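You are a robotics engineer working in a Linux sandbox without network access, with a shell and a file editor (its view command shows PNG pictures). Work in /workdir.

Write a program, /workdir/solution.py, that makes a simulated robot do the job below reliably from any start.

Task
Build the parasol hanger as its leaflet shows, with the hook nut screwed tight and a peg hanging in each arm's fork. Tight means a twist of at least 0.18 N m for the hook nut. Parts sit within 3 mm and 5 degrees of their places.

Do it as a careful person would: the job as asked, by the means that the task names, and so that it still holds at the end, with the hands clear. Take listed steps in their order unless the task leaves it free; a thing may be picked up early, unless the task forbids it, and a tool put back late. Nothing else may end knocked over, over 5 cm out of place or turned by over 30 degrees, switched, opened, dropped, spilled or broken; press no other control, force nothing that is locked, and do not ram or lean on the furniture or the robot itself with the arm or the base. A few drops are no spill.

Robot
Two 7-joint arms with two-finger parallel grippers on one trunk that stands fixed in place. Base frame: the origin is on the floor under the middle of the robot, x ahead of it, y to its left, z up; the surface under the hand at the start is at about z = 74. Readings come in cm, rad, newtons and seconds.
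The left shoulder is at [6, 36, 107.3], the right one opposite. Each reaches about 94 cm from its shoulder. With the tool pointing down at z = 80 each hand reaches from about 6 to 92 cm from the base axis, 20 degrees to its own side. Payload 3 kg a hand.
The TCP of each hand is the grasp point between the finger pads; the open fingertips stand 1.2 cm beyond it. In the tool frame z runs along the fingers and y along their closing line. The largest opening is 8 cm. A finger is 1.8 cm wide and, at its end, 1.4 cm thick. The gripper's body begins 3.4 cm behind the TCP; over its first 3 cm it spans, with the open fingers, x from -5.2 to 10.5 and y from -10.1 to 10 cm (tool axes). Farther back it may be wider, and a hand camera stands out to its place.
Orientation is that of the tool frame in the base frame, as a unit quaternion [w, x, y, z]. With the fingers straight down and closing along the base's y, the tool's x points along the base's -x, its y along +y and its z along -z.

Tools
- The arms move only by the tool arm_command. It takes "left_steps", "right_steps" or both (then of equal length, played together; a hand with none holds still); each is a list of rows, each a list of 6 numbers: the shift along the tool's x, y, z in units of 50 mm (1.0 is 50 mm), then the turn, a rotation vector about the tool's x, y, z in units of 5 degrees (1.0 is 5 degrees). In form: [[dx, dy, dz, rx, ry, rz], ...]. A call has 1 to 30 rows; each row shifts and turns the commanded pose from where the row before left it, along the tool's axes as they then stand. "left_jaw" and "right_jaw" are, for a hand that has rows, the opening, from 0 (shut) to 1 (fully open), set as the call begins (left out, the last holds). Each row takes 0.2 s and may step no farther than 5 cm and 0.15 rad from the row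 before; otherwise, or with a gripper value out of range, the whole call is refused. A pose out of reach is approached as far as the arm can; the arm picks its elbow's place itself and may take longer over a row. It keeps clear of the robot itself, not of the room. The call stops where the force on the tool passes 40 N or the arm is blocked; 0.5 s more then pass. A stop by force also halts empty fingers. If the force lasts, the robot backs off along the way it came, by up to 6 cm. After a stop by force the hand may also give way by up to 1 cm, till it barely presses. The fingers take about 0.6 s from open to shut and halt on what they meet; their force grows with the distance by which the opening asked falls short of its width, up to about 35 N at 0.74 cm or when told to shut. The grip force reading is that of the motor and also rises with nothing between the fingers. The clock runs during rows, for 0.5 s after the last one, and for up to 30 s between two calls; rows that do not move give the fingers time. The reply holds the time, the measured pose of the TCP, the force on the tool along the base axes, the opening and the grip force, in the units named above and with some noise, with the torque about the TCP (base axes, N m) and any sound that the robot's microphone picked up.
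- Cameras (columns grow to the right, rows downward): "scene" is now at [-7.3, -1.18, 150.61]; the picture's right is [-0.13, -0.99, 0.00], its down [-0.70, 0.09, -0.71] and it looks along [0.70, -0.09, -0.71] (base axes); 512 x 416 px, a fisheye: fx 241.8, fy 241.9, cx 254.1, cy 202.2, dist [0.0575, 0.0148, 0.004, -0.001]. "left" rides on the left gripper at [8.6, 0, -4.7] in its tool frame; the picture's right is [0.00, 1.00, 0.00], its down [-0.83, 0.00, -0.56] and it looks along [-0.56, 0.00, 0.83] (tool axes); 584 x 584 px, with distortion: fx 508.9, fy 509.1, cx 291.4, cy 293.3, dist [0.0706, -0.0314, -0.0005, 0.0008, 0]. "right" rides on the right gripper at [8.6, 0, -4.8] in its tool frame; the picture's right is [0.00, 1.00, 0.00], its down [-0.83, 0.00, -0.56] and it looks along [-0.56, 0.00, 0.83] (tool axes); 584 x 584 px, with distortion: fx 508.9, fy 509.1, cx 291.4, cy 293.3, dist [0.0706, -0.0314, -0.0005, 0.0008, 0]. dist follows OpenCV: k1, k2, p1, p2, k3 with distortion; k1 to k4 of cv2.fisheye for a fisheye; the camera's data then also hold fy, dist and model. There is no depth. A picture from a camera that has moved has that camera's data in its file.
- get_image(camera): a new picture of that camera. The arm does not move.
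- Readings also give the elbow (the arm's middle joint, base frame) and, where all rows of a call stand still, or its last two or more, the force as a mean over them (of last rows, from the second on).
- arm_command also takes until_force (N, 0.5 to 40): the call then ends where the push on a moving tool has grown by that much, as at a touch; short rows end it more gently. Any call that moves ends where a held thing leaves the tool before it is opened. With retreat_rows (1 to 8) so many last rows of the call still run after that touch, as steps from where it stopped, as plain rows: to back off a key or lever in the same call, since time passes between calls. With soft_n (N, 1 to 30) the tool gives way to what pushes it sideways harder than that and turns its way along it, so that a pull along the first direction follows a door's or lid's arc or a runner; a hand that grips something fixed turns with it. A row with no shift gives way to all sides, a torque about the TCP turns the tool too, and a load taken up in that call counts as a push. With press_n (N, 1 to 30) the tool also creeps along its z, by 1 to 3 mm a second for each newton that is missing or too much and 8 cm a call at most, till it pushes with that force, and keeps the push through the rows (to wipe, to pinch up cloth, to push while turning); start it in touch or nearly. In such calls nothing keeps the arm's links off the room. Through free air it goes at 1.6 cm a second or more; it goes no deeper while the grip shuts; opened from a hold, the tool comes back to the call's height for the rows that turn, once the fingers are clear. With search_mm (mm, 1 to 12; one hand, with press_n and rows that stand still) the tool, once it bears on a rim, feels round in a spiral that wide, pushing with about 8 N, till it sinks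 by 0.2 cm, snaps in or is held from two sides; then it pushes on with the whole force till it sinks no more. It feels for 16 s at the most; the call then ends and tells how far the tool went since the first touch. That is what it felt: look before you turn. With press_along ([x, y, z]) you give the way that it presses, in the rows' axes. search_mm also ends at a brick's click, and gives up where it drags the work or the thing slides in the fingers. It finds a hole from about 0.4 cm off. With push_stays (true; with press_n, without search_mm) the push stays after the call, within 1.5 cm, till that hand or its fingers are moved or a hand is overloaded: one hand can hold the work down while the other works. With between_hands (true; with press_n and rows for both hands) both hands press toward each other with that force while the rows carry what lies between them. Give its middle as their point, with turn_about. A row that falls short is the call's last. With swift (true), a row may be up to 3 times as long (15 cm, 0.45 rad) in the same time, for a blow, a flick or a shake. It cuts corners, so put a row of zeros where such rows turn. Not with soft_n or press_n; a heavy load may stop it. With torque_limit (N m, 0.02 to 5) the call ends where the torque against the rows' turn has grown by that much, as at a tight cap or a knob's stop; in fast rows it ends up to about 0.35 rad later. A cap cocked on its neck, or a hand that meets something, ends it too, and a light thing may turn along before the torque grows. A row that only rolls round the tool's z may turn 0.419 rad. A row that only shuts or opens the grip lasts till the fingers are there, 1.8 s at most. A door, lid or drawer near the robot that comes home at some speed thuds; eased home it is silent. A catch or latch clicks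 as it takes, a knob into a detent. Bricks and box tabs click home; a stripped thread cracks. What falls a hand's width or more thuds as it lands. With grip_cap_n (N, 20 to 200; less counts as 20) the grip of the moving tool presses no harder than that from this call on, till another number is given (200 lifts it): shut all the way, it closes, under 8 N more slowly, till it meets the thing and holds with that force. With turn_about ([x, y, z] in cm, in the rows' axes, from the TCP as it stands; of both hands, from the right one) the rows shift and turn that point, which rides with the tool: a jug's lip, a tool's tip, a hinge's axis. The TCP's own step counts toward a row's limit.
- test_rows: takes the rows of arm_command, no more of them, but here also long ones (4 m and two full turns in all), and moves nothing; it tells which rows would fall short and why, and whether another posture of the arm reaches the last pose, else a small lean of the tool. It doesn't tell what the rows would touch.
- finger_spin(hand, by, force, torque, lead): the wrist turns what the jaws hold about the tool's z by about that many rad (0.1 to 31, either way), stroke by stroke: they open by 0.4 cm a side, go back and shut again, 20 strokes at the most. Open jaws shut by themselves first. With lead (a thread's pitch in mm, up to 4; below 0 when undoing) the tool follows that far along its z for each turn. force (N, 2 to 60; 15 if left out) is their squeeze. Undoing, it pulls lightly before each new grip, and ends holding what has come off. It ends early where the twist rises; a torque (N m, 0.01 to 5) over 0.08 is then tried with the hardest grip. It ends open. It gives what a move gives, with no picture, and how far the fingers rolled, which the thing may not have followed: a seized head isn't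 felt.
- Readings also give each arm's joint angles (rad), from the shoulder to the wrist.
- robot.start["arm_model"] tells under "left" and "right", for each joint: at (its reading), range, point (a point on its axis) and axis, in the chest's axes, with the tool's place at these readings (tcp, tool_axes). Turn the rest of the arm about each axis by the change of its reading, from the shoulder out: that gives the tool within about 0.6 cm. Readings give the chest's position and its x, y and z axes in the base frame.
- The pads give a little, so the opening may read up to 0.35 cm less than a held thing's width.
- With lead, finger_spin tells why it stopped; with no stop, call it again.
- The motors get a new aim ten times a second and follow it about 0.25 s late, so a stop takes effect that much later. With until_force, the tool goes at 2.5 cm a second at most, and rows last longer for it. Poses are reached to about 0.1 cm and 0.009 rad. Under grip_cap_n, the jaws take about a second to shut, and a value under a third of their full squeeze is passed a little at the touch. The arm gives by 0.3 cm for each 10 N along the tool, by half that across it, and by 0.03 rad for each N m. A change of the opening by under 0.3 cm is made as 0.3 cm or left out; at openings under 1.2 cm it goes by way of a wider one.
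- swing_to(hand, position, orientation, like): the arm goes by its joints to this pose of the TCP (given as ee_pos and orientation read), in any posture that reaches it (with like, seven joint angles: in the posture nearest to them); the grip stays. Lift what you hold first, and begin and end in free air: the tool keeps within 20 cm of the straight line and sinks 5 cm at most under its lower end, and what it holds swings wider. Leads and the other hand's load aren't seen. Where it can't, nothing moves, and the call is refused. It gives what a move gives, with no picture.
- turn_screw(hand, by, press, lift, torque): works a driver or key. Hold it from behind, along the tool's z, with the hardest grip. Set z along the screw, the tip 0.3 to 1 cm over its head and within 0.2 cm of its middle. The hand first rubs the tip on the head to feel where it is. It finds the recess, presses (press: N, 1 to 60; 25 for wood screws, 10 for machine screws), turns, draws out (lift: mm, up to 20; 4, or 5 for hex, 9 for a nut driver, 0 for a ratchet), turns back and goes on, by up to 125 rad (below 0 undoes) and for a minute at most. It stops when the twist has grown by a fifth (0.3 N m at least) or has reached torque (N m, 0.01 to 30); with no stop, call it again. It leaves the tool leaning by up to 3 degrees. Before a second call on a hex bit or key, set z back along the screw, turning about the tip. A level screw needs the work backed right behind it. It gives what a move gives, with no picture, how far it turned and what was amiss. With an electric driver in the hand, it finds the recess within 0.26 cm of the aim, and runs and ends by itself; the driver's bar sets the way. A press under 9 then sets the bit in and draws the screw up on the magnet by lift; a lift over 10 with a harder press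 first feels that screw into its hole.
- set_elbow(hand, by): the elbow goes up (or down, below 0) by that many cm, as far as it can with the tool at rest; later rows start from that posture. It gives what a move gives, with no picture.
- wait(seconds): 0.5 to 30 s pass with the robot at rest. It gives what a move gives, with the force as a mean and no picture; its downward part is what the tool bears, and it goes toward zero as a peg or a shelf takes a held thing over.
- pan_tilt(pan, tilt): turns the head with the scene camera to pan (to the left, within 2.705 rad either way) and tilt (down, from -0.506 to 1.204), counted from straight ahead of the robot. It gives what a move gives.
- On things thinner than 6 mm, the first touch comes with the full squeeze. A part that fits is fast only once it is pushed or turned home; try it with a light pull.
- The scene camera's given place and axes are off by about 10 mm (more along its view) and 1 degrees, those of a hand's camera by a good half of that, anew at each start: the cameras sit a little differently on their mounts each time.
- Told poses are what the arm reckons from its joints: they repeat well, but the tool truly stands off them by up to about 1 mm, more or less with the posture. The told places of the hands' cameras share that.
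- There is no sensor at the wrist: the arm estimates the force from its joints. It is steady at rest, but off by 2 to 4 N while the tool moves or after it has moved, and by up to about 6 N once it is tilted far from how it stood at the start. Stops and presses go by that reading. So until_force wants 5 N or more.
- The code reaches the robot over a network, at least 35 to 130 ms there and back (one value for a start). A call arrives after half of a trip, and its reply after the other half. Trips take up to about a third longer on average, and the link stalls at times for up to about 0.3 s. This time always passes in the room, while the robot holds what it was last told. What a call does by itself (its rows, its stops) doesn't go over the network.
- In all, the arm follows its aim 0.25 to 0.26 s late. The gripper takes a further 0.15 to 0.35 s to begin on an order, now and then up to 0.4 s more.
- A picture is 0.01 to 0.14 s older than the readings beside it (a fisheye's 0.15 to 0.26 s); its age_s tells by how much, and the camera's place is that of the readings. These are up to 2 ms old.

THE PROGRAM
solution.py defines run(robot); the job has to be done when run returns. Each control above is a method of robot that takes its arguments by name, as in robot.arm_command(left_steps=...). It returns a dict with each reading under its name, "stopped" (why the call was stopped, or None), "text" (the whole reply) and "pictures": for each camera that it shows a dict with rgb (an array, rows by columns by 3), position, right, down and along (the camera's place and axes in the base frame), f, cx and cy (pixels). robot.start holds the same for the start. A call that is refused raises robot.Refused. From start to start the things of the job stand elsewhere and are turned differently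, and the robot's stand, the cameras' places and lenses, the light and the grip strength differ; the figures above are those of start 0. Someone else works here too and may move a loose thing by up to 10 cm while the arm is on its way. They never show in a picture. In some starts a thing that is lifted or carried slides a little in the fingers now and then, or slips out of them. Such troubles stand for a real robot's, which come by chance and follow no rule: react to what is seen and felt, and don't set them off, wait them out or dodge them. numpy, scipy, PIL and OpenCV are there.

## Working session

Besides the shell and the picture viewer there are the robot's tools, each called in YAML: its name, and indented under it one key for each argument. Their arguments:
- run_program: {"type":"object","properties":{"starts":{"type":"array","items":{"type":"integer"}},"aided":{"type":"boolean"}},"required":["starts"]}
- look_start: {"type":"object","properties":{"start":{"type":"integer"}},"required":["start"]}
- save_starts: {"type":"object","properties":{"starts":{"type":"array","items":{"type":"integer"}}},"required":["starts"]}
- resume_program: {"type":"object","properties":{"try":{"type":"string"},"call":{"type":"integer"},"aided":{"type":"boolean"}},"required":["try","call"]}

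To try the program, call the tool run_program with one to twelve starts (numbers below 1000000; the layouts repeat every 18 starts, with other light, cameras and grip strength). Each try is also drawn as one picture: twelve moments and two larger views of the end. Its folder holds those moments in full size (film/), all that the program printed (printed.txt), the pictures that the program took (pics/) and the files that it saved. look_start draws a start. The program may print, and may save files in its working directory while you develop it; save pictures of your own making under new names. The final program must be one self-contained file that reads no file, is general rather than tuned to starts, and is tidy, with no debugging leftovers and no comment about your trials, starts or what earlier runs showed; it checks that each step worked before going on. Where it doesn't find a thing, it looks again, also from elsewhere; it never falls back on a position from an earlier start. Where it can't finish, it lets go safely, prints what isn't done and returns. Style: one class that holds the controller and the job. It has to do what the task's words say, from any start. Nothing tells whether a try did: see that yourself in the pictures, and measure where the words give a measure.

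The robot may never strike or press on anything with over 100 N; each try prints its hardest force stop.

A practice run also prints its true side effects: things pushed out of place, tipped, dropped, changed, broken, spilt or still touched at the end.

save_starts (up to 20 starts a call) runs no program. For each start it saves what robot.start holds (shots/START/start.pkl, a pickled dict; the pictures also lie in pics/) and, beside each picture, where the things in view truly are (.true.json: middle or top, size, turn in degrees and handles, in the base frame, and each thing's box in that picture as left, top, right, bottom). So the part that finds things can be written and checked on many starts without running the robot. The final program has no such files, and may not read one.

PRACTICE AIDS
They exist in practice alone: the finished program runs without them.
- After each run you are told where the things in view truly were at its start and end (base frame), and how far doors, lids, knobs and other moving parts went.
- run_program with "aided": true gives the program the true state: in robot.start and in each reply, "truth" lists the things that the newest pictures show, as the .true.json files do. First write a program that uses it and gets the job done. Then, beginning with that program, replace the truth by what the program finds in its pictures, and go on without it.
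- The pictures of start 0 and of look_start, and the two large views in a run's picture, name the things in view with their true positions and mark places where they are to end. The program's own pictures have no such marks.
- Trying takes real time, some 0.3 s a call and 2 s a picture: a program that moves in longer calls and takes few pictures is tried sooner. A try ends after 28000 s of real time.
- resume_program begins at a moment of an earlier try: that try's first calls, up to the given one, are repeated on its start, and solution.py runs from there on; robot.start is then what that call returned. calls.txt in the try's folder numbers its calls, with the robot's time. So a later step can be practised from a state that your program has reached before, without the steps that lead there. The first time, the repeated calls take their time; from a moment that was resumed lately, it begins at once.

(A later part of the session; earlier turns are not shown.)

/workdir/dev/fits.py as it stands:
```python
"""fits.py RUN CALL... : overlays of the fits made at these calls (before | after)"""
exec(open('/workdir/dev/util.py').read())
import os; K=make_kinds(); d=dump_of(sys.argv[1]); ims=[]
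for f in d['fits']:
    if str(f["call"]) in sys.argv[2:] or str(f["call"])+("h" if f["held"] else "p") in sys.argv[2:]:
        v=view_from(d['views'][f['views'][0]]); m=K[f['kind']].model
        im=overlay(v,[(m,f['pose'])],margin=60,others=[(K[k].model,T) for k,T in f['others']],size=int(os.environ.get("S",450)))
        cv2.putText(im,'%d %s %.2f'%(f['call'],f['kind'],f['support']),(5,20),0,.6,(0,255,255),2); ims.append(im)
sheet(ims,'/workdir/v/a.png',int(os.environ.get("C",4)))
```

```bash
cd /workdir; cat src/40_limbs.py src/45_room.py; cat dev/wrap.py dev/build.sh dev/ed.py dev/ms dev/lg
```

```text
# ---------------------------------------------------------------- the robot's arms

STRAIGHT_ELBOW = 0.5    # rad: the elbow's reading when the arm is stretched out


def make_limb(model, chest):
    """An arm's joints in the base frame, from the robot's description of them."""
    axes = unit(np.array(model["axis"]) @ chest[:3, :3].T)
    low, high = np.transpose(model["range"])
    low[3] = max(low[3], STRAIGHT_ELBOW)
    return Record(at=np.array(model["at"]), low=low, high=high, axes=axes, points=apply(chest, model["point"]),
                  skews=np.cross(np.eye(3), axes[:, None]),
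                  tool=chest @ frame(model["tcp"], np.transpose(model["tool_axes"])))


def forward(limb, joints):
    """Tool poses, joint places and joint axes for rows of joint angles."""
    angle = (np.atleast_2d(joints) - limb.at)[..., None, None]
    turns = np.eye(3) + np.sin(angle) * limb.skews + (1 - np.cos(angle)) * (limb.skews @ limb.skews)
    steps = np.tile(np.eye(4), turns.shape[:2] + (1, 1))
    steps[..., :3, :3] = turns
    steps[..., :3, 3] = limb.points - np.einsum("nkij,kj->nki", turns, limb.points)
    for k in range(1, 7):
        steps[:, k] = steps[:, k - 1] @ steps[:, k]
    points = np.einsum("nkij,kj->nki", steps[..., :3, :3], limb.points) + steps[..., :3, 3]
    return steps[:, 6] @ limb.tool, points, np.einsum("nkij,kj->nki", steps[..., :3, :3], limb.axes)


def strain(limb, joints):
    """How awkward postures are, and the slope of that: joints near their stops, an elbow swung out."""
    room_low, room_high = joints - limb.low, limb.high - joints
    near_low, near_high = np.maximum(0.5 - room_low, 0), np.maximum(0.5 - room_high, 0)
    swung = joints * (0, 0, 0.5, 0, 0.15, 0, 0)
    return np.sum(8 * (near_low ** 2 + near_high ** 2) + swung * joints, axis=-1), 16 * (near_high - near_low) + 2 * swung


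def solve_joints(limb, tools, seeds, rounds=40):
    """Joint angles that reach the tool poses from the seeds, and whether they do."""
    joints = np.array(seeds, float)
    for left in range(rounds, -1, -1):
        now, points, axes = forward(limb, joints)
        error = np.hstack([(tools[:, :3, 3] - now[:, :3, 3]) / 40,
                           Rotation.from_matrix(tools[:, :3, :3] @ now[:, :3, :3].swapaxes(1, 2)).as_rotvec()])
        if not left:
            return joints, norm(error, axis=1) < 0.002
        effects = np.concatenate([np.cross(axes, now[:, None, :3, 3] - points) / 40, axes], axis=2)
        jacobian = effects.swapaxes(1, 2)
        effects = effects * np.clip(np.minimum(joints - limb.low, limb.high - joints) / 0.4, 0, 1)[..., None] ** 2
        ease = np.clip(-0.12 * strain(limb, joints)[1], -0.1, 0.1) * (left > 6)
        wanted = error[..., None] - jacobian @ ease[..., None]
        step = ease + (effects @ np.linalg.solve(jacobian @ effects + 0.0005 * np.eye(6), wanted))[..., 0]
        step /= np.maximum(np.abs(step).max(axis=1, keepdims=True) / 0.5, 1)
        joints = np.clip(joints + step, limb.low + 0.08, limb.high - 0.08)


def postures(limb, tools, swings=(0,)):
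    """The least awkward posture for each tool pose and its strain, infinite out of reach.

    The search sets out from postures with the elbow swung out by each of those angles.
    """
    tools = np.asarray(tools)
    wrists = tools[:, :3, 3] - 20 * tools[:, :3, 2] - limb.points[0]
    seeds = np.array([[(-0.5 * swing, 0.4, swing, 1.6, 0, 1.1, roll)] * len(tools) for swing in swings
                      for roll in limb.low[6] + np.array([0.15, 0.5, 0.85]) * (limb.high - limb.low)[6]])
    seeds[..., 0] += np.arctan2(wrists[:, 1], wrists[:, 0]) * limb.axes[0, 2]
    joints, reached = solve_joints(limb, np.tile(tools, (len(seeds), 1, 1)), seeds.reshape(-1, 7))
    cost = np.where(reached, strain(limb, joints)[0], np.inf).reshape(len(seeds), -1)
    return joints.reshape(seeds.shape)[cost.argmin(axis=0), np.arange(len(tools))], cost.min(axis=0)


# ---------------------------------------------------------------- keeping clear

BODY = np.array([((-2.1, -10.2, -6.4), (2.1, 10.2, -3.4)), ((-3.2, -10.4, -11), (3.2, 10.4, -6.4)),
                 ((-3.2, -8.7, -14.5), (3.2, 8.7, -11)), ((-5.2, -1.6, -8), (0, 1.6, -4.3)),
                 ((7, -1.7, -7.5), (10.6, 1.7, -3.4)), ((2, -1.3, -10), (8, 1.3, -5.5)), ((-4.2, -4.2, -29), (4.2, 4.2, -10.5))])
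FINGER = np.array([((-0.9, 0, 0.7), (0.9, 1.4, 1.2)), ((-1.35, 0, -0.7), (1.35, 1.45, 0.7)),
                   ((-1.35, 0, -3.4), (1.35, 2.6, -0.7))])
FOREARM = np.array([(0, 0, 5.5), (0, 8, 5.5), (0.2, 8, 4.5), (0.4, 7, 5), (0.6, 3, 6.5), (0.8, 0, 6.5), (1, 0, 7)])
HOLDER_HEIGHT = 3.6    # the tallest of the parts' holders, which are seen only as edges on the table
HOLDER_BASE = 1.2    # the height of their base plates


def fill(boxes, step):
    return np.vstack([box(*(np.linspace(low, high, int((high - low) / step) + 2) for low, high in limits.T)) for limits in boxes])


BODY_POINTS, FINGER_POINTS = fill(BODY, 1.5), fill(FINGER, 0.5)


def finger_points(opening):
    return np.vstack(mirrored(FINGER_POINTS + (0, opening / 2, 0), Y))


def hand_points(opening):
    return np.vstack([BODY_POINTS, finger_points(opening)])


def distance_to(boxes, points):
    outside = np.maximum(np.maximum(boxes[:, 0] - points[:, None], points[:, None] - boxes[:, 1]), 0)
    return np.sqrt(np.einsum("nki,nki->nk", outside, outside).min(initial=1e4))


def hand_room(points, opening):
    """The room to spare between a hand and points in its tool frame; below 0 they are too near."""
    beside = np.column_stack([points[:, 0], np.abs(points[:, 1]) - opening / 2, points[:, 2]])
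    return min(distance_to(BODY, points) - 0.35, 3 * distance_to(FINGER, beside[points[:, 2] > -6]) - 0.75)


def cells_under(points):
    return tuple(np.clip(np.int32((points[:, :2] - GROUND[0, 0]) / CELL + 0.5), 0, np.array(GROUND.shape[:2]) - 1).T)


def distance_map(points):
    """For each cell of the table, how far it is from the nearest cell under one of the points."""
    free = np.ones(GROUND.shape[:2], np.uint8)
    free[cells_under(points)] = 0
    return cv2.distanceTransform(free, cv2.DIST_L2, 3) * CELL


def tool_room(scene, tool, opening):
    """The room to spare round a hand."""
    if apply(tool, finger_points(opening))[:, 2].min() < scene.table - 0.15:
        return -1.0
    body = apply(tool, BODY_POINTS)
    room = np.min(body[:, 2] - scene.holder * (scene.bare[cells_under(body)] < 0.7)) - scene.table - 0.4
    if room < 0:
        return room
    near = scene.tree.data[scene.tree.query_ball_point(apply(tool, (0, 0, -11)), 21, return_sorted=False)]
    near = apply(inv(tool), near)
    return min(2 * room, hand_room(near[np.all(np.abs(near[:, :2] - (2.5, 0)) < (11.5, 13.5), axis=1)], opening), 3)


def limb_room(scene, limb, joints):
    """The room to spare round the forearm, a row of balls, for rows of joint angles."""
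    _, points, axes = forward(limb, joints)
    wrist, elbow, side = points[:, 5, None], points[:, 3, None], axes[:, 5, None]
    centres = wrist + FOREARM[:, :1] * (elbow - wrist) + FOREARM[:, 1:2] * side
    gaps = np.minimum(scene.tree.query(centres, distance_upper_bound=12)[0], centres[..., 2] - scene.table - HOLDER_HEIGHT)
    return np.min(gaps - FOREARM[:, 2], axis=1) - 0.8


def way_costs(scene, limb, ways, openings):
    """What it costs an arm to follow each way, a list of tool poses: infinite if it cannot."""
    ways = np.asarray(ways)
    joints, costs = postures(limb, ways[:, 0])
    least = np.full(len(ways), np.inf)
    for k in range(ways.shape[1]):
        open_ways = np.flatnonzero(np.isfinite(costs))
        if not len(open_ways):
            break
        joints[open_ways], reached = solve_joints(limb, ways[open_ways, k], joints[open_ways], 14 if k else 0)
        room = np.minimum([tool_room(scene, ways[i, k], openings[i]) for i in open_ways], limb_room(scene, limb, joints[open_ways]))
        least[open_ways] = np.minimum(least[open_ways], room)
        costs[open_ways[~reached | (room <= 0)]] = np.inf
    return costs + 1.5 * np.maximum(1.8 - least, 0) ** 2


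def backed_off(poses):
    """A way with two more poses, by which the hand comes to its far end."""
    return poses + [poses[-1] @ shift(z=-6), poses[-1] @ shift(z=-12)]


def swing_room(scene, limb, first, last, opening, load):
    """The least room to spare while the joints go straight from first to last with a load of points."""
    joints = np.linspace(first, last, int(np.abs(last - first).max() / 0.07) + 3)
    tools = forward(limb, joints)[0]
    carried = np.vstack([apply(tool, load) for tool in tools])
    room = min(limb_room(scene, limb, joints).min(), scene.tree.query(carried, distance_upper_bound=9)[0].min() - 0.5,
               carried[:, 2].min() - scene.table - HOLDER_HEIGHT + 0.5)
    for tool in tools:
        if room > 2:
            room = min(room, tool_room(scene, tool, opening))
    return room


def covered(thing, others):
    """Whether another thing lies on this one."""
    skin = apply(thing.pose, thing.kind.model.skin)
    tree = cKDTree(skin[:, :2])
    for other in others:
        points = apply(other.pose, other.kind.model.skin)
        pairs = tree.sparse_distance_matrix(cKDTree(points[:, :2]), 0.3, output_type="ndarray")
        if len(pairs) > 20 and 0.3 < np.mean(points[pairs["j"], 2] - skin[pairs["i"], 2]) < 6:
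            return True
    return False


def bare_ground(views, table, known):
    """For each cell of the table, how far it is from edges that no known thing accounts for."""
    edges = []
    for view in views:
        shade = cv2.GaussianBlur(np.log(view.rgb + 10), (0, 0), 1.2)
        edges.append(np.hypot(cv2.Sobel(shade, -1, 1, 0), cv2.Sobel(shade, -1, 0, 1)).max(axis=2))
    others = [(thing.kind.model, thing.pose) for thing in known]
    masks = [cv2.erode(open_ground(view, table, others), np.ones((3, 3))) for view in views]
    busy = plan_view(views, edges, masks, table)[0]
    seen = plan_view(views, edges, [open_ground(view, table, ()) for view in views], table)[1]
    return cv2.distanceTransform(np.uint8(seen & (busy < 0.25)), cv2.DIST_L2, 3) * CELL




# ================= development wrapper (not part of the final program)
import pickle, time, base64, zlib, traceback, warnings
warnings.simplefilter('ignore')
LOG = None
def log(*a):
    print(*a, file=LOG, flush=True)
def P(T):
    return '[%.2f %.2f %.2f|%.1f %.1f %.1f]' % (*T[:3, 3], *Rotation.from_matrix(T[:3, :3]).as_euler('xyz', True))
class Proxy:
    def __init__(s, r): s.r = r; s.start = r.start; s.Refused = r.Refused; s.n = CALL0; s.pic = 0; s.truth = {}; s.t = 0
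    def __getattr__(s, name):
        def f(**k):
            try: r = getattr(s.r, name)(**k)
            except s.r.Refused as e: log('   REFUSED', name, e); raise
            s.n += 1
            for t in r.get('truth') or []: s.truth[t['name'], tuple(t['centre'])] = t
            if name == 'get_image': s.pic += 1; s.last = r; log('   #%d pic' % s.n, k['camera']); return r
            s.t = r['t']
            h = k.get('hand') or ('left' if 'left_steps' in k else 'right' if 'right_steps' in k else s.h); s.h = h
            o = {a: b for a, b in k.items() if a not in ('hand', 'position', 'orientation', 'like', 'seconds') and 'steps' not in a}
            n = len(k.get(h + '_steps', []))
            extra = [l for l in r['text'].split('\n') if not l.startswith(('t:', 'left_', 'right_', 'chest', 'head', 'truth', 'left joints', 'right joints'))]
            log('   #%d %.1f' % (s.n, r['t']), name[:5], h[0], n or '', o or '', r[h + '_ee_pos'], 'F', r[h + '_force'], 'Tz', r[h + '_ft_torque'][2], 'w', r[h + '_gripper_width'], r['stopped'] or '', __import__('re').sub(r'stops so far: \d+, the hardest at \d+ N', '', ' '.join(extra))[:260],
                'dq %.2f' % np.abs(np.array(k['like']) - r[h + '_joint angles']).max() if 'like' in k else '')
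            return r
        return f
def describe(x):
    if isinstance(x, np.ndarray) and x.shape == (4, 4): return P(x)
    if isinstance(x, Record):
        if hasattr(x, 'limb'): return x.name
        if hasattr(x, 'support'): return 'fit%s sup %.2f n%d sd %s' % (P(x.pose), x.support, x.count, np.round(np.sqrt(x.covariance.diagonal()) * [1, 1, 1, 57, 57, 57], 2))
        if hasattr(x, 'passing'): return 'plan(%s %s %s cost %.1f %s)' % (describe(x.thing), x.hand.name, P(x.grip.pose), x.cost, x.passing and (P(x.passing.grip.pose), P(x.passing.meeting)))
        if hasattr(x, 'lost'): return x.kind.name + P(x.pose)
        if hasattr(x, 'opening'): return 'grip' + P(x.pose)
        if hasattr(x, 'offset'): return 'seat' + P(x.parent.pose @ x.offset)
    if isinstance(x, tuple) and len(x) == 3 and np.isscalar(x[0]): return '%.2f %.2f %.1f' % x
    if isinstance(x, (list, tuple)): return '(%d)' % len(x)
    if isinstance(x, Record): return ''
    return str(x)[:50]
def traced(name):
    f = getattr(HangerBuilder, name)
    def g(self, *a, **k):
        t = time.process_time()
        if name not in QUIET: log('>', name, *map(describe, a))
        th = a[0].held if name == 'measure_load' else a[0] if a else ''
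        before, pose0 = describe(th), getattr(th, 'pose', None)
        r = f(self, *a, **k)
        if name in QUIET and name != 'look': log(' =', name, before, '->', describe(r), '%.1fs' % (time.process_time() - t))
        if name in ('measure', 'measure_load') and DUMP:
            FITS.append(dict(call=self.robot.n, kind=th.kind.name, before=pose0, pose=r.pose, support=r.support, spread=a[2] if name == 'measure' else None,
                             others=[(o.kind.name, o.pose) for o in self.things if o is not th and not o.lost], views=[a[1].serial], held=name != 'measure'))
        if name == 'take_stock': log('   STOCK table %.2f' % self.table, *[describe(t) + ('*' if t.seat else '') for t in self.things])
        if name == 'look' and DUMP:
            r.serial = len(VIEWS); p = self.robot.last['pictures'][a[0].name]
            VIEWS.append(dict(call=self.robot.n, hand=a[0].name, tool=r.tool, mount=a[0].mount, width=a[0].width, truth=self.robot.last.get('truth'), pic={**p, 'rgb': cv2.imencode('.png', p['rgb'])[1]}))
        return r
    setattr(HangerBuilder, name, g)
FITS, VIEWS, DUMP, MISHAPS = [], [], True, []
QUIET = ('measure', 'measure_load', 'direct_plan', 'passing_plan', 'look', 'line_up', 'misplacement')
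for _n in QUIET + ('calibrate', 'take_stock', 'put_aside', 'survey', 'grasp', 'release', 'insert', 'set_down', 'add', 'restage', 'tighten', 'settle', 'feel', 'hand_over', 'push_home', 'confirm', 'clear_way', 'inspect'):
    if hasattr(HangerBuilder, _n): traced(_n)
def save_state(b):
    class Pk(pickle.Pickler):
        def persistent_id(s, o):
            return o.name if isinstance(o, Record) and hasattr(o, 'rests') else None
    with open('state_%d.pkl' % b.robot.n, 'wb') as f: Pk(f).dump({k: v for k, v in vars(b).items() if k not in ('robot', 'kinds')})
    log('CHECKPOINT', b.robot.n)
def load_state(b, data):
    import io
    class Up(pickle.Unpickler):
        def persistent_load(s, n): return b.kinds[n]
    vars(b).update(Up(io.BytesIO(data)).load())
def checkpointed(name):
    f = getattr(HangerBuilder, name)
    def g(self, *a, **k):
        save_state(self)
        if STOP and self.robot.t > STOP: raise KeyboardInterrupt
        return f(self, *a, **k)
    setattr(HangerBuilder, name, g)
checkpointed('work')
_print = print
def print(*a, **k):
    if not k: log('!!!', *a); MISHAPS.append(a[0])
    else: _print(*a, **k)
    if not k and len(MISHAPS) > 5 and len(set(MISHAPS[-6:])) <= 2 and STOP: raise KeyboardInterrupt
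def run(robot):
    global LOG
    LOG = open('log.txt', 'w'); t0 = time.time()
    try:
        if STATE:
            b = HangerBuilder.__new__(HangerBuilder); b.robot = Proxy(robot); b.kinds = make_kinds()
            load_state(b, zlib.decompress(base64.b64decode(STATE)))
            b.robot.h = 'left'
            for t in b.things:
                if t.seat and not hasattr(t.seat, 'home'): t.seat.home, t.seat.tries = True, 1
            for h in b.hands: h.aim = getattr(h, 'aim', np.eye(4))
            b.read(b.robot.wait(seconds=0.5))
            RESUME(b)
        else:
            b = HangerBuilder(Proxy(robot)); b.robot.h = 'left'; MAIN(b)
    except BaseException:
        log(traceback.format_exc()); _print(traceback.format_exc().strip().split('\n')[-1][:150])
    log('END real %.0f cpu %.0f' % (time.time() - t0, time.process_time()))
    for t in b.things: log('  ', describe(t), t.seat is not None, t.lost, t.seat and t.seat.home)
    pickle.dump(dict(fits=FITS, views=VIEWS), open('dump.pkl', 'wb'))
def MAIN(b): b.build()
def RESUME(b): b.build()
#!/bin/bash
# usage: build.sh final | build.sh [STOP_T] [RUN_DIR CALL] ; dev/extra.py is appended when present
cd /workdir
cat src/*.py > solution.py
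[ "$1" = final ] && exit
python - "$@" <<'PY'
import sys,base64,zlib,os
a=sys.argv[1:]; stop=float(a[0]) if a else 0
st=base64.b64encode(zlib.compress(open(f'runs/{a[1]}/state_{a[2]}.pkl','rb').read())).decode() if len(a)>2 else ''
open('solution.py','a').write(f'\nSTOP={stop}\nCALL0={a[2] if st else 0}\nSTATE={st!r}\n'+open('dev/wrap.py').read()+(open('dev/extra.py').read() if os.path.exists('dev/extra.py') else ''))
PY
def sub(f,a,b):
    f='/workdir/src/'+f+'.py' if '/' not in f else f
    s=open(f).read(); assert s.count(a)==1,(f,s.count(a),a); open(f,'w').write(s.replace(a,b))
def cut(f,a,b,new):
    f='/workdir/src/'+f+'.py' if '/' not in f else f
    s=open(f).read(); assert s.count(a)==1,(f,s.count(a),a); i=s.index(a); j=s.index(b,i) if b else len(s); open(f,'w').write(s[:i]+new+s[j:])
B='60_builder'
#!/bin/bash
# ms RUN... : mishaps with their call numbers
for r in "$@"; do echo "== $r"; awk '/^   #/{n=substr($1,2)+0} /^!!!/{sub("!!! Mishap: the ","");if($0!=last)printf "%d:%s; ", n, $0; last=$0} /^END/{print}' /workdir/runs/$r/log.txt | cut -c1-${W:-900}; done
#!/bin/bash
# lg RUN FROM TO : log lines between two call numbers, shortened
awk -v a=$2 -v b=$3 '/^   #/{n=substr($1,2)+0} n>=a&&n<=b' /workdir/runs/$1/log.txt | grep -v -E "wait |pic (left|right)" | sed -E 's/ sd \[.*//; s/stopped in row ([0-9]+) \([a-z ]+\): the force on the tool changed.*/STOP\1/; s/arm_c //; s/until_force/uf/; s/ +/ /g' | cut -c1-${4:-210}
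```

```bash
cd /workdir; S=480 C=3 python3 dev/fits.py 018_start0 513 520 524 534 538 541 600 645 651; dev/lg 018_start0 513 660 170 | head -90
```

```text
 = measure nut[68.35 39.64 75.81|-100.5 -11.8 -116.1] -> fit[68.46 39.70 75.74|-100.8 -10.8 -116.7] sup 0.55 n366
 #514 1037.8 l 1 [69.16, 39.27, 80.01] F [-1.3, -1.8, 0.7] Tz 0.06 w 4.57 
 #515 1040.3 l 9 {'uf': 8} [69.24, 39.31, 75.77] F [-1.4, -0.5, -1.5] Tz 0.19 w 4.57 
 #516 1041.5 l 1 {'left_jaw': 0.0} [69.23, 39.26, 75.72] F [-0.9, -0.1, -1.0] Tz 0.09 w 2.86 
 #517 1043.2 l 5 [69.18, 39.28, 82.7] F [-0.1, 0.4, -2.4] Tz 0.04 w 2.86 
> hand_over left (12)
 = passing_plan (1) -> plan(nut[68.45 39.69 82.66|-100.8 -10.7 -116.8] left [0.04 -0.19 0.81|-0.0 79.7 102.0] cost 0.0 ('[0.00 0.00 6.00|180.0 0.0 180.0]', '[52.00 10.50 
 #518 1047.6 swing l [51.98, 9.96, 96.02] F [-2.2, 0.1, -1.7] Tz 0.26 w 2.86 dq 0.07
 = measure_load nut[51.99 10.49 95.34|-49.6 -9.2 172.4] -> fit[52.08 10.60 95.40|-49.1 -9.2 172.6] sup 0.30 n124
> grasp right nut[51.99 10.49 95.34|-49.6 -9.2 172.4] grip[0.00 0.00 6.00|180.0 0.0 180.0] [0.01 -5.38 4.48|0.0 0.0 0.0]
 #521 1051.3 r 1 {'right_jaw': 0.3075} [27.97, -49.96, 116.06] F [0.0, -0.3, -0.1] Tz 0.01 w 2.41 
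 #522 1055.9 swing r [52.03, 0.55, 103.65] F [1.5, -0.5, 0.5] Tz 0.33 w 2.41 dq 0.12
 = measure nut[51.99 10.50 95.34|-49.6 -9.2 172.4] -> fit[52.17 10.40 95.49|-49.4 -8.7 173.2] sup 0.45 n299
 #525 1058.8 r 1 [52.17, 2.61, 102.08] F [0.8, -1.3, 0.1] Tz 0.29 w 2.41 
 #526 1061.2 r 9 {'uf': 8} [52.24, 5.85, 99.33] F [1.3, -0.9, 0.5] Tz 0.29 w 2.41 
 #527 1062.5 r 1 {'right_jaw': 0.0} [52.23, 5.85, 99.32] F [0.5, -1.5, 0.5] Tz 0.25 w 0.65 
> release left [-0.02 5.38 4.48|0.0 0.0 0.0]
 #528 1063.5 l 1 {'left_jaw': np.float64(0.575)} [52.01, 10.02, 96.01] F [0.2, 0.5, -1.2] Tz 0.05 w 4.55 
 #529 1064.7 l 3 [51.97, 15.37, 100.5] F [-1.5, 2.4, -0.4] Tz 0.11 w 4.55 
 #530 1067.8 swing l [27.96, 49.98, 115.98] F [-2.3, 0.8, -1.7] Tz 0.08 w 4.55 dq 0.00
> insert right (12)
 #531 1069.1 r 1 [52.25, 5.94, 103.29] F [1.5, 0.3, 0.0] Tz 0.24 w 0.65 
 #532 1071.9 swing r [65.43, -4.03, 102.31] F [-0.5, -1.6, 0.5] Tz 0.3 w 0.65 dq 0.01
 = measure_load nut[65.59 -4.07 96.33|0.6 1.8 177.5] -> fit[65.50 -3.95 96.24|1.6 1.5 177.8] sup 0.58 n393
 = measure disc[65.81 -4.19 91.47|-2.0 0.9 87.7] -> fit[65.87 -3.93 91.30|-0.1 -0.4 87.9] sup 0.81 n197
 = line_up right -> seat[65.87 -3.93 92.18|-0.4 0.1 177.9] 4.0s
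 #535 1078.7 r 7 {'uf': 8} [65.89, -3.94, 99.82] F [-0.6, -0.2, 0.8] Tz 0.29 w 0.65 
 #536 1080.2 r 3 {'uf': 8} [65.92, -3.88, 99.56] F [-0.1, -0.2, 1.3] Tz 0.03 w 0.65 STOP3
 = measure_load nut[65.81 -3.90 93.45|-0.4 0.0 177.8] -> fit[65.75 -3.68 93.46|-0.3 -1.0 177.4] sup 0.59 n383
 = measure disc[65.87 -3.93 91.30|-0.1 -0.4 87.9] -> fit[65.85 -3.94 91.33|0.2 0.0 87.9] sup 0.81 n205
 = misplacement nut[65.75 -3.68 93.46|-0.3 -1.0 177.4] -> 0.28 1.25 1.1 0.0s
> feel right
 #539 1096.0 r 3 {'press_n': 12, 'search_mm': 4, 'press_along': [-0.015461300779860339, 0.02433516006923214, 0.9995842876729304]} [66.52, -4.07, 98.92] F [-0.6, -1.2, 0.2
 = measure_load nut[66.39 -4.03 92.82|-0.2 -1.6 177.3] -> fit[66.24 -3.86 92.86|0.1 -2.7 177.9] sup 0.57 n394
 = measure disc[65.85 -3.94 91.33|0.2 0.0 87.9] -> fit[66.13 -3.91 91.33|1.2 0.2 88.0] sup 0.81 n227
 = misplacement nut[66.24 -3.86 92.86|0.1 -2.7 177.9] -> 0.11 0.64 1.4 0.0s
> tighten right
 #542 1101.6 r 2 {'uf': 7} [66.52, -4.05, 98.92] F [-1.0, -1.4, 4.8] Tz 0.13 w 0.65 
 #543 1108.2 r 30 {'torque_limit': 0.45} [66.2, -4.05, 98.85] F [-2.0, -1.9, 11.1] Tz 0.17 w 0.65 
 #544 1110.3 r 1 {'right_jaw': 0.65} [66.24, -4.06, 98.83] F [-0.7, 0.2, 0.9] Tz -0.03 w 5.2 
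 #545 1116.9 r 30 [66.51, -3.99, 98.58] F [0.0, -0.6, 1.3] Tz 0.13 w 5.2 
 #546 1118.6 r 1 {'right_jaw': 0.0} [66.5, -3.99, 98.57] F [-0.2, -1.6, 1.0] Tz 0.09 w 0.65 
 #547 1125.2 r 30 {'torque_limit': 0.45} [66.06, -3.89, 98.52] F [-3.3, -1.7, 6.8] Tz 0.08 w 0.65 
 #548 1127.7 r 1 {'right_jaw': 0.65} [66.0, -3.86, 98.54] F [-0.4, -0.7, 0.4] Tz 0.09 w 5.24 
 #549 1134.4 r 30 [66.54, -3.97, 98.49] F [-0.3, -1.2, 0.8] Tz 0.06 w 5.24 
 #550 1135.9 r 1 {'right_jaw': 0.0} [66.53, -3.99, 98.48] F [0.1, -1.2, 0.2] Tz 0.05 w 0.63 
 #551 1142.6 r 30 {'torque_limit': 0.45} [66.03, -3.86, 98.41] F [-3.5, -1.2, 6.8] Tz 0.08 w 0.63 
 #552 1145.2 r 1 {'right_jaw': 0.65} [65.93, -3.78, 98.44] F [0.1, -0.9, -0.3] Tz 0.12 w 5.17 
 #553 1151.9 r 30 [66.54, -3.84, 98.41] F [0.3, -1.6, 0.7] Tz 0.03 w 5.17 
 #554 1153.4 r 1 {'right_jaw': 0.0} [66.54, -3.86, 98.37] F [0.5, -1.4, 0.2] Tz 0.01 w 0.65 
 #555 1160.5 r 30 {'torque_limit': 0.45} [66.04, -3.81, 98.32] F [-4.8, -2.0, 5.0] Tz -0.01 w 0.65 
 #556 1163.0 r 1 {'right_jaw': 0.65} [65.97, -3.76, 98.35] F [-0.1, -0.9, -0.7] Tz 0.03 w 5.18 
 #557 1169.7 r 30 [66.62, -3.84, 98.33] F [0.7, -0.8, -0.3] Tz 0.1 w 5.18 
 #558 1171.1 r 1 {'right_jaw': 0.0} [66.62, -3.82, 98.34] F [0.8, -1.7, 0.2] Tz 0.2 w 0.65 
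 #559 1177.8 r 30 {'torque_limit': 0.45} [66.03, -3.74, 98.29] F [-4.5, -0.9, 5.2] Tz 0.23 w 0.65 
 #560 1180.2 r 1 {'right_jaw': 0.65} [65.97, -3.69, 98.35] F [-0.1, -0.6, -0.2] Tz 0.1 w 5.22 
 #561 1186.9 r 30 [66.54, -3.72, 98.31] F [-0.9, -0.5, 0.8] Tz -0.15 w 5.22 
 #562 1188.6 r 1 {'right_jaw': 0.0} [66.55, -3.75, 98.31] F [-0.5, -1.2, -0.1] Tz -0.17 w 0.65 
 #563 1200.0 r 30 {'torque_limit': 0.45} [66.09, -3.72, 98.25] F [-4.7, -2.3, 6.6] Tz -0.07 w 0.65 
 #564 1202.5 r 1 {'right_jaw': 0.65} [66.04, -3.7, 98.27] F [0.7, -0.7, 0.4] Tz -0.09 w 5.24 
 #565 1209.2 r 30 [66.51, -3.64, 98.23] F [-1.0, -1.5, -0.7] Tz -0.07 w 5.24 
 #566 1210.8 r 1 {'right_jaw': 0.0} [66.56, -3.74, 98.23] F [-0.9, -0.6, 0.1] Tz 0.01 w 0.65 
 #567 1218.7 r 30 {'torque_limit': 0.45} [66.12, -3.69, 98.2] F [-5.7, -3.1, 6.2] Tz 0.22 w 0.63 
 #568 1221.2 r 1 {'right_jaw': 0.65} [66.04, -3.71, 98.21] F [0.1, -0.7, 0.3] Tz 0.2 w 5.24 
 #569 1227.8 r 30 [66.58, -3.69, 98.15] F [-1.2, -0.8, 0.3] Tz 0.18 w 5.24 
 #570 1229.3 r 1 {'right_jaw': 0.0} [66.6, -3.65, 98.2] F [-0.8, -2.5, 1.1] Tz 0.1 w 0.65 
 #571 1236.0 r 30 {'torque_limit': 0.45} [66.12, -3.67, 98.14] F [-3.1, -2.4, 6.8] Tz 0.11 w 0.65 
 #572 1238.3 r 1 {'right_jaw': 0.65} [66.05, -3.65, 98.11] F [1.1, -0.5, -0.2] Tz -0.04 w 5.18 
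 #573 1244.9 r 30 [66.59, -3.66, 98.08] F [0.5, -0.9, -0.3] Tz 0.01 w 5.18 
 #574 1246.6 r 1 {'right_jaw': 0.0} [66.58, -3.66, 98.08] F [-0.2, -2.4, -0.6] Tz -0.02 w 0.65 
 #575 1249.0 r 30 {'torque_limit': 0.45} [66.61, -3.79, 98.08] F [1.5, -2.2, 0.2] Tz 0.07 w 0.67 stopped in row 7 (right hand): the torque grew by the amount asked; the c
 #576 1250.5 r 1 {'right_jaw': 0.65} [66.51, -3.78, 98.15] F [-0.5, -1.1, -1.0] Tz -0.13 w 5.18 
 #577 1251.9 r 1 {'right_jaw': 0.0} [66.52, -3.86, 98.0] F [-0.8, -2.9, 0.1] Tz 0.27 w 0.63 
 #578 1253.9 r 30 {'torque_limit': 0.45} [66.52, -4.08, 98.0] F [1.5, -0.3, -0.2] Tz 0.35 w 0.67 stopped in row 5 (right hand): the torque grew by the amount asked; the c
 #579 1255.6 r 1 {'right_jaw': 0.65} [66.43, -4.09, 97.95] F [-0.2, -0.2, -0.2] Tz 0.07 w 5.18 
 #580 1257.9 r 1 {'right_jaw': 0.0} [66.48, -4.1, 97.89] F [0.4, 0.8, 0.1] Tz 0.13 w 0.67 
 #581 1259.3 r 30 {'torque_limit': 0.45} [66.47, -4.3, 97.93] F [0.5, 0.0, 0.4] Tz 0.31 w 0.67 stopped in row 3 (right hand): the torque grew by the amount asked; the com
 #582 1261.7 r 1 {'right_jaw': 0.65} [66.44, -4.33, 97.85] F [0.2, -1.4, -0.8] Tz 0.06 w 5.22 
 #583 1263.4 r 1 {'right_jaw': 0.0} [66.45, -4.32, 97.85] F [0.3, -1.2, -1.1] Tz 0.29 w 0.67 
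 #584 1264.7 r 30 {'torque_limit': 0.45} [66.41, -4.35, 97.85] F [0.2, -0.6, -1.0] Tz 0.28 w 0.67 stopped in row 3 (right hand): the torque grew by the amount asked; the 
 #585 1266.3 r 1 {'right_jaw': 0.65} [66.33, -4.35, 97.85] F [-0.6, -1.3, -0.4] Tz 0.02 w 5.17 
 #586 1267.8 r 1 {'right_jaw': 0.0} [66.38, -4.38, 97.81] F [0.3, -1.1, -0.1] Tz 0.23 w 0.67 
 #587 1268.8 r 30 {'torque_limit': 0.45} [66.28, -4.33, 97.81] F [-1.5, 0.2, -0.1] Tz 0.05 w 0.65 stopped in row 3 (right hand): the torque grew by the amount asked; the 
 #588 1270.5 r 1 {'right_jaw': 0.65} [66.39, -4.33, 97.83] F [0.0, -0.5, -0.3] Tz 0.04 w 5.17 
 #589 1272.1 r 1 {'right_jaw': 0.0} [66.34, -4.35, 97.83] F [-1.3, -0.7, 0.0] Tz -0.02 w 0.65 
 #590 1273.2 r 30 {'torque_limit': 0.45} [66.3, -4.31, 97.82] F [-2.5, -1.6, 0.9] Tz 0.22 w 0.65 stopped in row 3 (right hand): the torque grew by the amount asked; the c
 #591 1274.6 r 1 {'right_jaw': 0.65} [66.29, -4.32, 97.82] F [-0.9, 0.1, 1.3] Tz -0.12 w 5.17 
> release right [0.00 0.00 5.00|0.0 0.0 0.0]
 #592 1275.5 r 1 {'right_jaw': 0.65} [66.29, -4.32, 97.83] F [-0.8, 0.0, 1.4] Tz -0.12 w 5.17 
 #593 1276.7 r 3 [66.28, -4.25, 102.84] F [0.9, -0.7, 0.3] Tz -0.11 w 5.17 
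```

View /workdir/v/a.png

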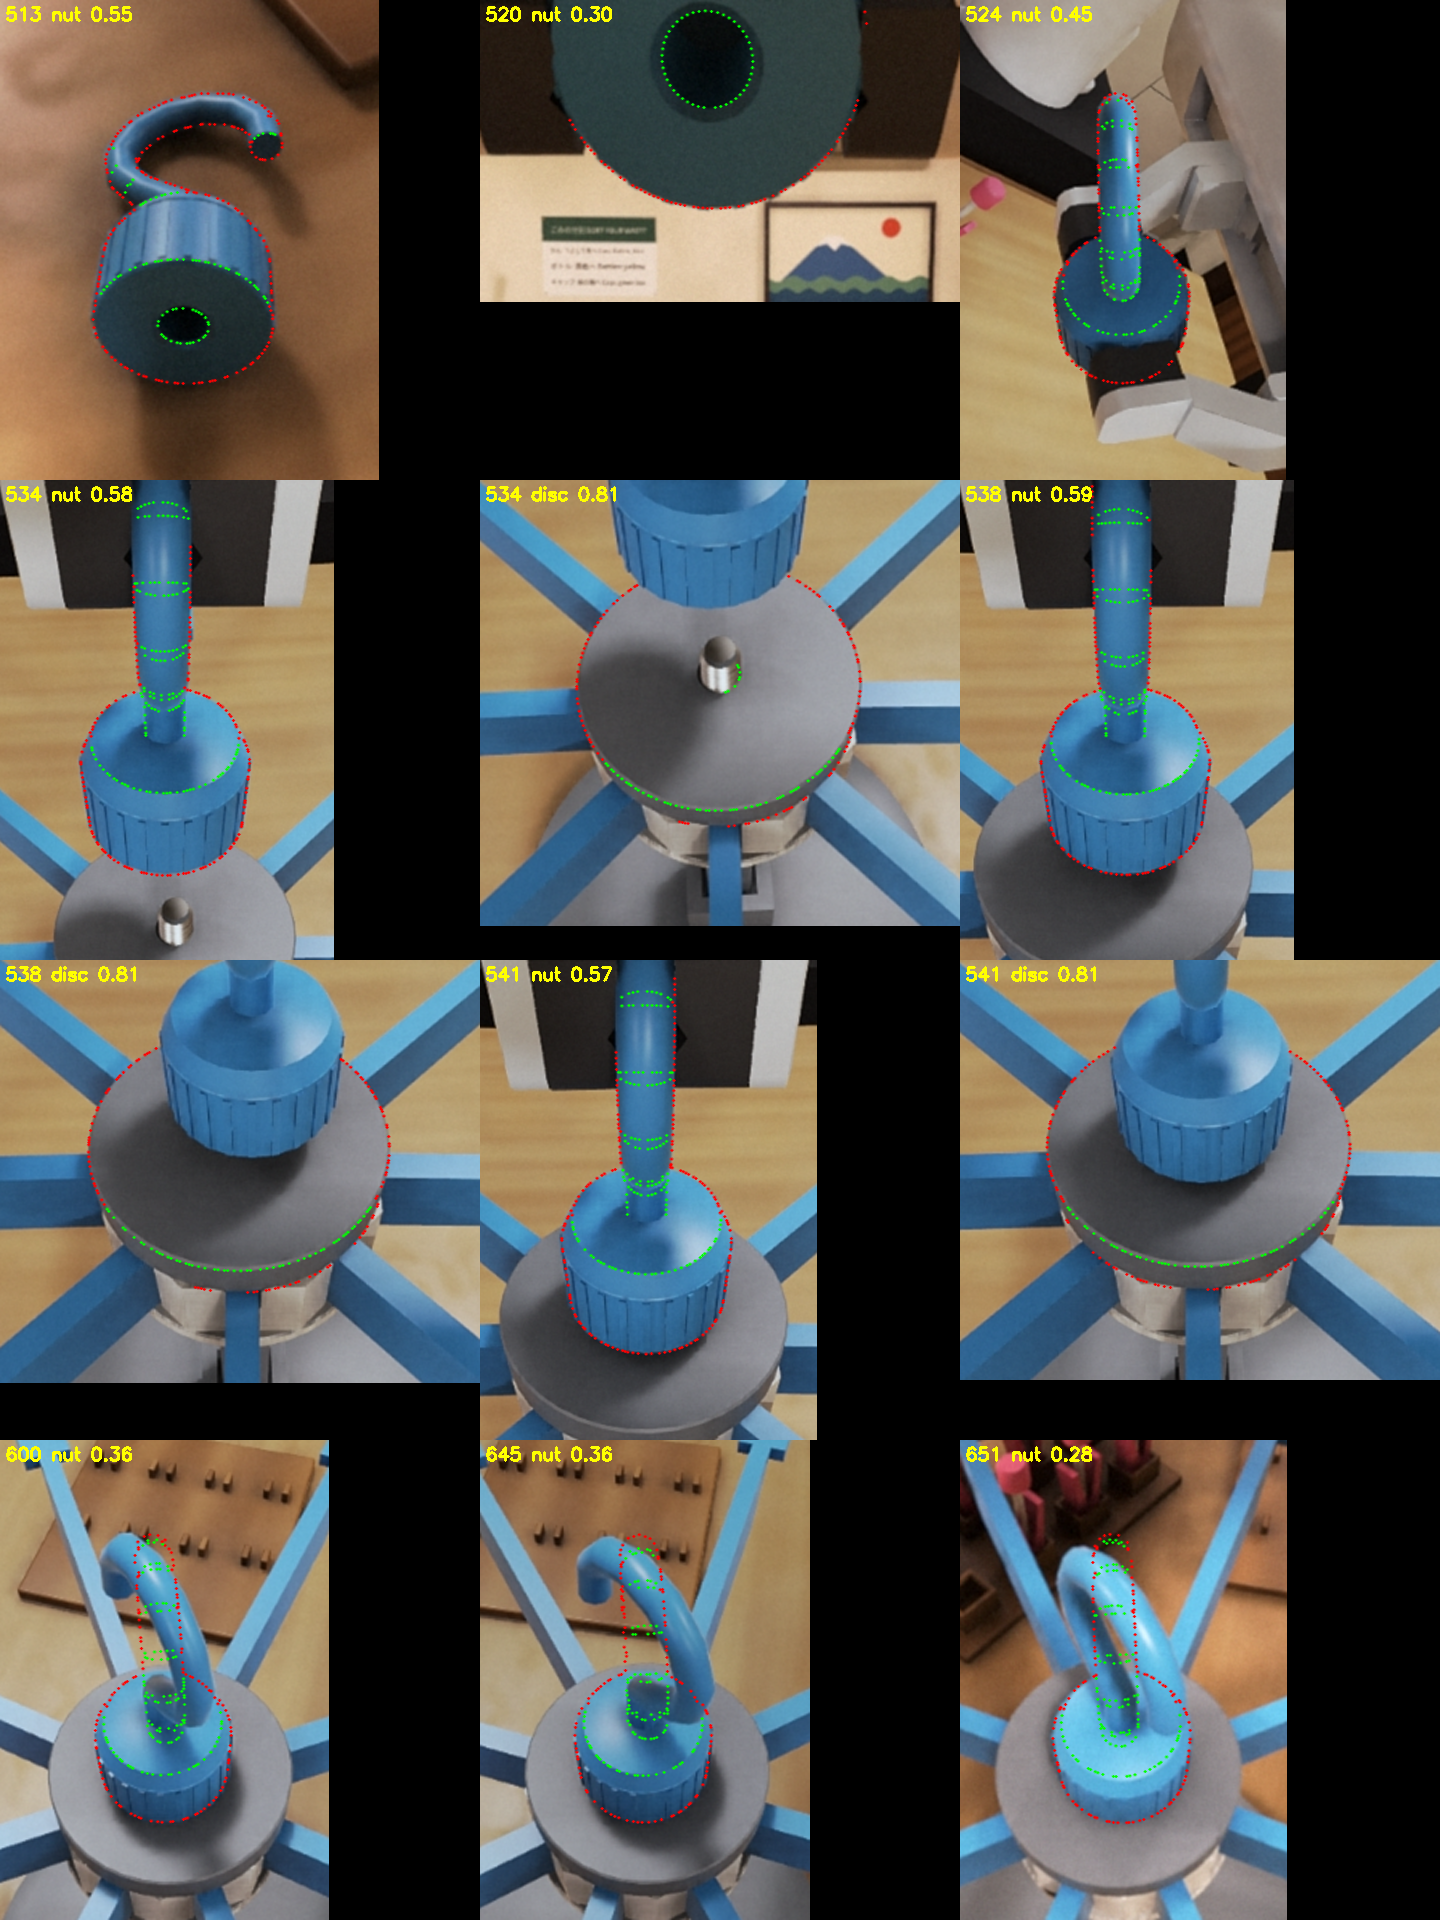

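```bash
cd /workdir; for r in 1 11 13 14 16; do echo "== $r"; awk '/^> tighten/{on=1} /^> (confirm|put_aside|survey)|^CHECK/{if(on)print "--"; on=0} on' runs/018_start$r/log.txt | grep -E "torque_limit|jaw|!!!|^--" | sed -E "s/ +#([0-9]+) [0-9.]+ arm_c . [0-9]+ //; s/\{'torque_limit': 0.45\}/T/; s/\{'(left|right)_jaw': 0.0\}/C/; s/\{'(left|right)_jaw': [^}]*\}/O/; s/\[[^]]*\] F \[[^]]*\]//; s/stopped in row ([0-9]+).*/STOP\1/; s/ Tz //; s/ w / /; s/ +/ /g" | tr '\n' ';' | sed -E 's/O ([-0-9.]+) 5\.[0-9]+ /O \1/g'; echo; done; grep -h -i "foot" runs/018_start11/*.txt | grep -v "^ =" | cut -c1-200 | head
```

```text
== 1
T 0.03 0.65 ;O -0.06;C 0.03 0.53 ;T 0.1 0.53 ;O 0.08;C 0.17 0.53 ;T 0.08 0.15 ;O 0.03;C 0.11 0.53 ;T 0.18 0.23 ;O 0.13;C 0.11 0.53 ;T 0.01 0.15 ;O 0.04;C 0.16 0.53 ;T 0.06 0.23 ;O 0.09;C 0.16 0.53 ;T 0.14 0.15 ;O 0.09;C 0.08 0.57 ;T 0.19 0.53 ;O 0.08;C -0.01 0.53 ;T 0.17 0.53 STOP5;O 0.11;C 0.14 0.57 ;T 0.14 0.57 STOP3;O 0.05;C 0.15 0.57 ;T 0.17 0.53 STOP3;O 0.1;C 0.17 0.53 ;T 0.19 0.53 STOP3;O 0.09;C 0.22 0.53 ;T 0.27 0.53 STOP3;O 0.11;C 0.32 0.53 ;T 0.19 0.15 STOP3;O -0.04;C 0.4 0.19 ;O 0.12;!!! Mishap: the nut does not come tight;--;T 0.25 0.65 STOP3;O 0.06;C 0.24 0.65 ;T 0.37 0.65 STOP3;O 0.06;O 0.06;--;T 0.59 0.65 STOP3;O 0.28;O 0.27;--;
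== 11
T 0.11 0.67 ;O 0.12;C 0.19 0.62 ;T 0.11 0.62 ;O 0.15;C 0.26 0.6 ;T 0.19 0.6 ;O 0.16;C 0.06 0.65 ;T 0.26 0.62 ;O 0.11;C 0.04 0.6 ;T 0.24 0.6 ;O 0.16;C 0.17 0.62 ;T 0.16 0.62 ;O 0.11;C 0.16 0.6 ;T 0.16 0.62 ;O 0.16;C 0.13 0.65 ;T 0.28 0.65 ;O 0.03;C 0.07 0.6 ;T 0.11 0.6 STOP7;O 0.09;C 0.11 0.62 ;T 0.13 0.62 STOP4;O 0.16;C 0.13 0.62 ;T 0.36 0.65 STOP3;O 0.08;C 0.13 0.7 ;T 0.49 0.67 STOP3;O 0.28;C 0.21 0.72 ;T 0.27 0.72 STOP3;O 0.23;C 0.41 0.67 ;T 0.32 0.72 STOP10;O 0.16;C 0.27 0.77 ;T 0.24 0.77 STOP3;O 0.18;C 0.32 0.77 ;T 0.22 0.82 STOP5;O -0.01;C 0.21 0.79 ;T 0.39 0.82 STOP3;O 0.07;O 0.07;--;
== 13
T 0.01 0.64 ;O -0.11;C -0.22 0.57 ;T -0.08 0.53 ;O -0.08;C -0.08 0.6 ;T -0.17 0.6 ;O -0.17;C -0.18 0.55 ;T -0.07 0.55 ;O -0.06;C -0.1 0.6 ;T 0.0 0.6 ;O -0.07;C -0.03 0.57 ;T -0.07 0.55 ;O -0.13;C -0.07 0.6 ;T 0.01 0.6 ;O 0.01;C -0.13 0.6 ;T -0.05 0.6 ;O -0.28;C -0.14 0.62 ;T -0.04 0.62 STOP7;O -0.15;C -0.01 0.6 ;T 0.0 0.62 STOP3;O -0.09;C -0.03 0.6 ;T 0.18 0.6 STOP3;O -0.16;O -0.15;--;T 0.13 0.64 STOP3;O -0.06;C 0.22 0.64 ;T 0.56 0.92 STOP4;O -0.15;O -0.14;--;
== 14
T 0.06 0.65 ;O 0.01;C 0.03 0.45 ;T 0.07 0.45 ;O 0.06;C 0.01 0.21 ;O -0.07;!!! Mishap: the nut does not come tight;--;T 0.12 0.65 ;O 0.09;C -0.05 0.55 ;T 0.03 0.55 ;O -0.01;C -0.12 0.55 ;T 0.02 0.55 ;O 0.1;C 0.03 0.58 ;T -0.07 0.58 ;O -0.09;C -0.07 0.55 ;T -0.04 0.55 ;O 0.0;C 0.04 0.55 ;T 0.12 0.55 ;O 0.03;C -0.03 0.55 ;T 0.1 0.55 STOP6;O 0.01;C 0.15 0.55 ;T -0.01 0.55 STOP3;O -0.01;C 0.08 0.55 ;T -0.08 0.55 STOP3;O -0.09;C 0.03 0.55 ;T -0.1 0.55 STOP3;O -0.18;C -0.15 0.55 ;T -0.01 0.55 STOP3;O -0.13;C 0.09 0.55 ;T 0.25 0.55 STOP3;O 0.05;C 0.22 0.55 ;T 0.2 0.55 STOP3;O -0.14;O -0.14;--;T 0.33 0.66 STOP3;O 0.0;O 0.0;--;
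== 16
T -0.02 0.63 ;O -0.03;C -0.01 0.59 ;T -0.17 0.59 ;O -0.17;C -0.05 0.59 ;T 0.02 0.59 ;O 0.0;C -0.02 0.59 ;T -0.09 0.59 ;O -0.09;C -0.02 0.59 ;T -0.04 0.59 ;O -0.05;C -0.08 0.59 ;T 0.02 0.59 ;O 0.03;C 0.06 0.59 ;T -0.11 0.59 ;O -0.1;C -0.01 0.59 ;T 0.17 0.59 ;O 0.05;C -0.06 0.59 ;T 0.3 0.63 STOP6;O -0.01;O -0.01;--;T 0.32 0.81 STOP4;O -0.01;O -0.01;--;T 0.17 0.85 STOP4;O -0.15;O -0.16;--;
   STOCK table 74.05 leaflet[82.29 0.92 74.06|-0.0 0.0 -0.3] foot[60.99 0.93 74.13|-0.1 -0.1 -0.2] arm[53.75 -9.36 74.23|0.1 0.2 -9.9] arm[72.59 12.29 74.00|0.9 -0.6 -65.7] arm[60.47 22.87 75.11|3.2 6
   STOCK table 74.05 leaflet[82.29 0.92 74.06|-0.0 0.0 -0.3] foot[61.39 0.05 74.08|-0.0 -0.0 -36.1] arm[62.87 0.29 89.35|-0.0 0.0 8.9]* arm[61.16 1.54 89.35|0.0 0.0 98.9]* arm[61.63 -1.43 89.36|-0.0 -
   STOCK table 74.05 leaflet[82.29 0.92 74.06|-0.0 0.0 -0.3] foot[61.40 0.03 74.08|-0.1 -0.0 -39.3] arm[62.90 0.20 89.35|-0.1 0.1 5.7]* arm[61.26 1.55 89.35|0.1 0.1 95.7]* arm[61.56 -1.44 89.36|-0.1 -
   STOCK table 74.05 leaflet[82.29 0.92 74.06|-0.0 0.0 -0.3] foot[61.41 0.03 74.10|-0.0 -0.0 -41.2] arm[62.90 0.13 89.37|-0.0 -0.0 3.8]* arm[61.31 1.53 89.36|-0.0 0.0 93.8]* arm[61.51 -1.47 89.37|0.0 
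   STOCK table 74.05 leaflet[82.29 0.92 74.06|-0.0 0.0 -0.3] foot[61.40 0.02 74.03|-0.2 -0.1 -40.1] arm[62.91 0.22 89.30|-0.2 0.1 4.9]* arm[61.28 1.59 89.30|0.1 0.2 94.9]* arm[61.54 -1.40 89.31|-0.1 -
   STOCK table 74.05 leaflet[82.29 0.92 74.06|-0.0 0.0 -0.3] foot[61.40 0.05 74.06|-0.0 0.1 -37.9] arm[62.92 0.22 89.32|0.1 0.1 7.1]* arm[61.24 1.52 89.33|0.1 -0.1 97.1]* arm[61.61 -1.46 89.32|-0.1 0.
   STOCK table 74.05 leaflet[82.29 0.92 74.06|-0.0 0.0 -0.3] foot[61.39 0.04 74.10|-0.2 0.0 -39.5] arm[62.91 0.21 89.37|-0.1 0.1 5.5]* arm[61.27 1.56 89.37|0.1 0.1 95.5]* arm[61.56 -1.43 89.37|-0.1 -0
   STOCK table 74.05 leaflet[82.29 0.92 74.06|-0.0 0.0 -0.3] foot[61.40 0.02 74.06|-0.0 -0.1 -40.5] arm[62.89 0.16 89.33|-0.1 -0.0 4.5]* arm[61.27 1.54 89.33|-0.0 0.1 94.5]* arm[61.51 -1.45 89.33|0.0 
   STOCK table 74.05 leaflet[82.29 0.92 74.06|-0.0 0.0 -0.3] foot[61.39 0.04 74.10|-0.2 -0.0 -40.0] arm[62.92 0.22 89.37|-0.2 0.1 5.0]* arm[61.29 1.59 89.37|0.1 0.2 95.0]* arm[61.55 -1.40 89.38|-0.1 -
   foot[61.39 0.04 74.10|-0.2 -0.0 -40.0] False False None
```

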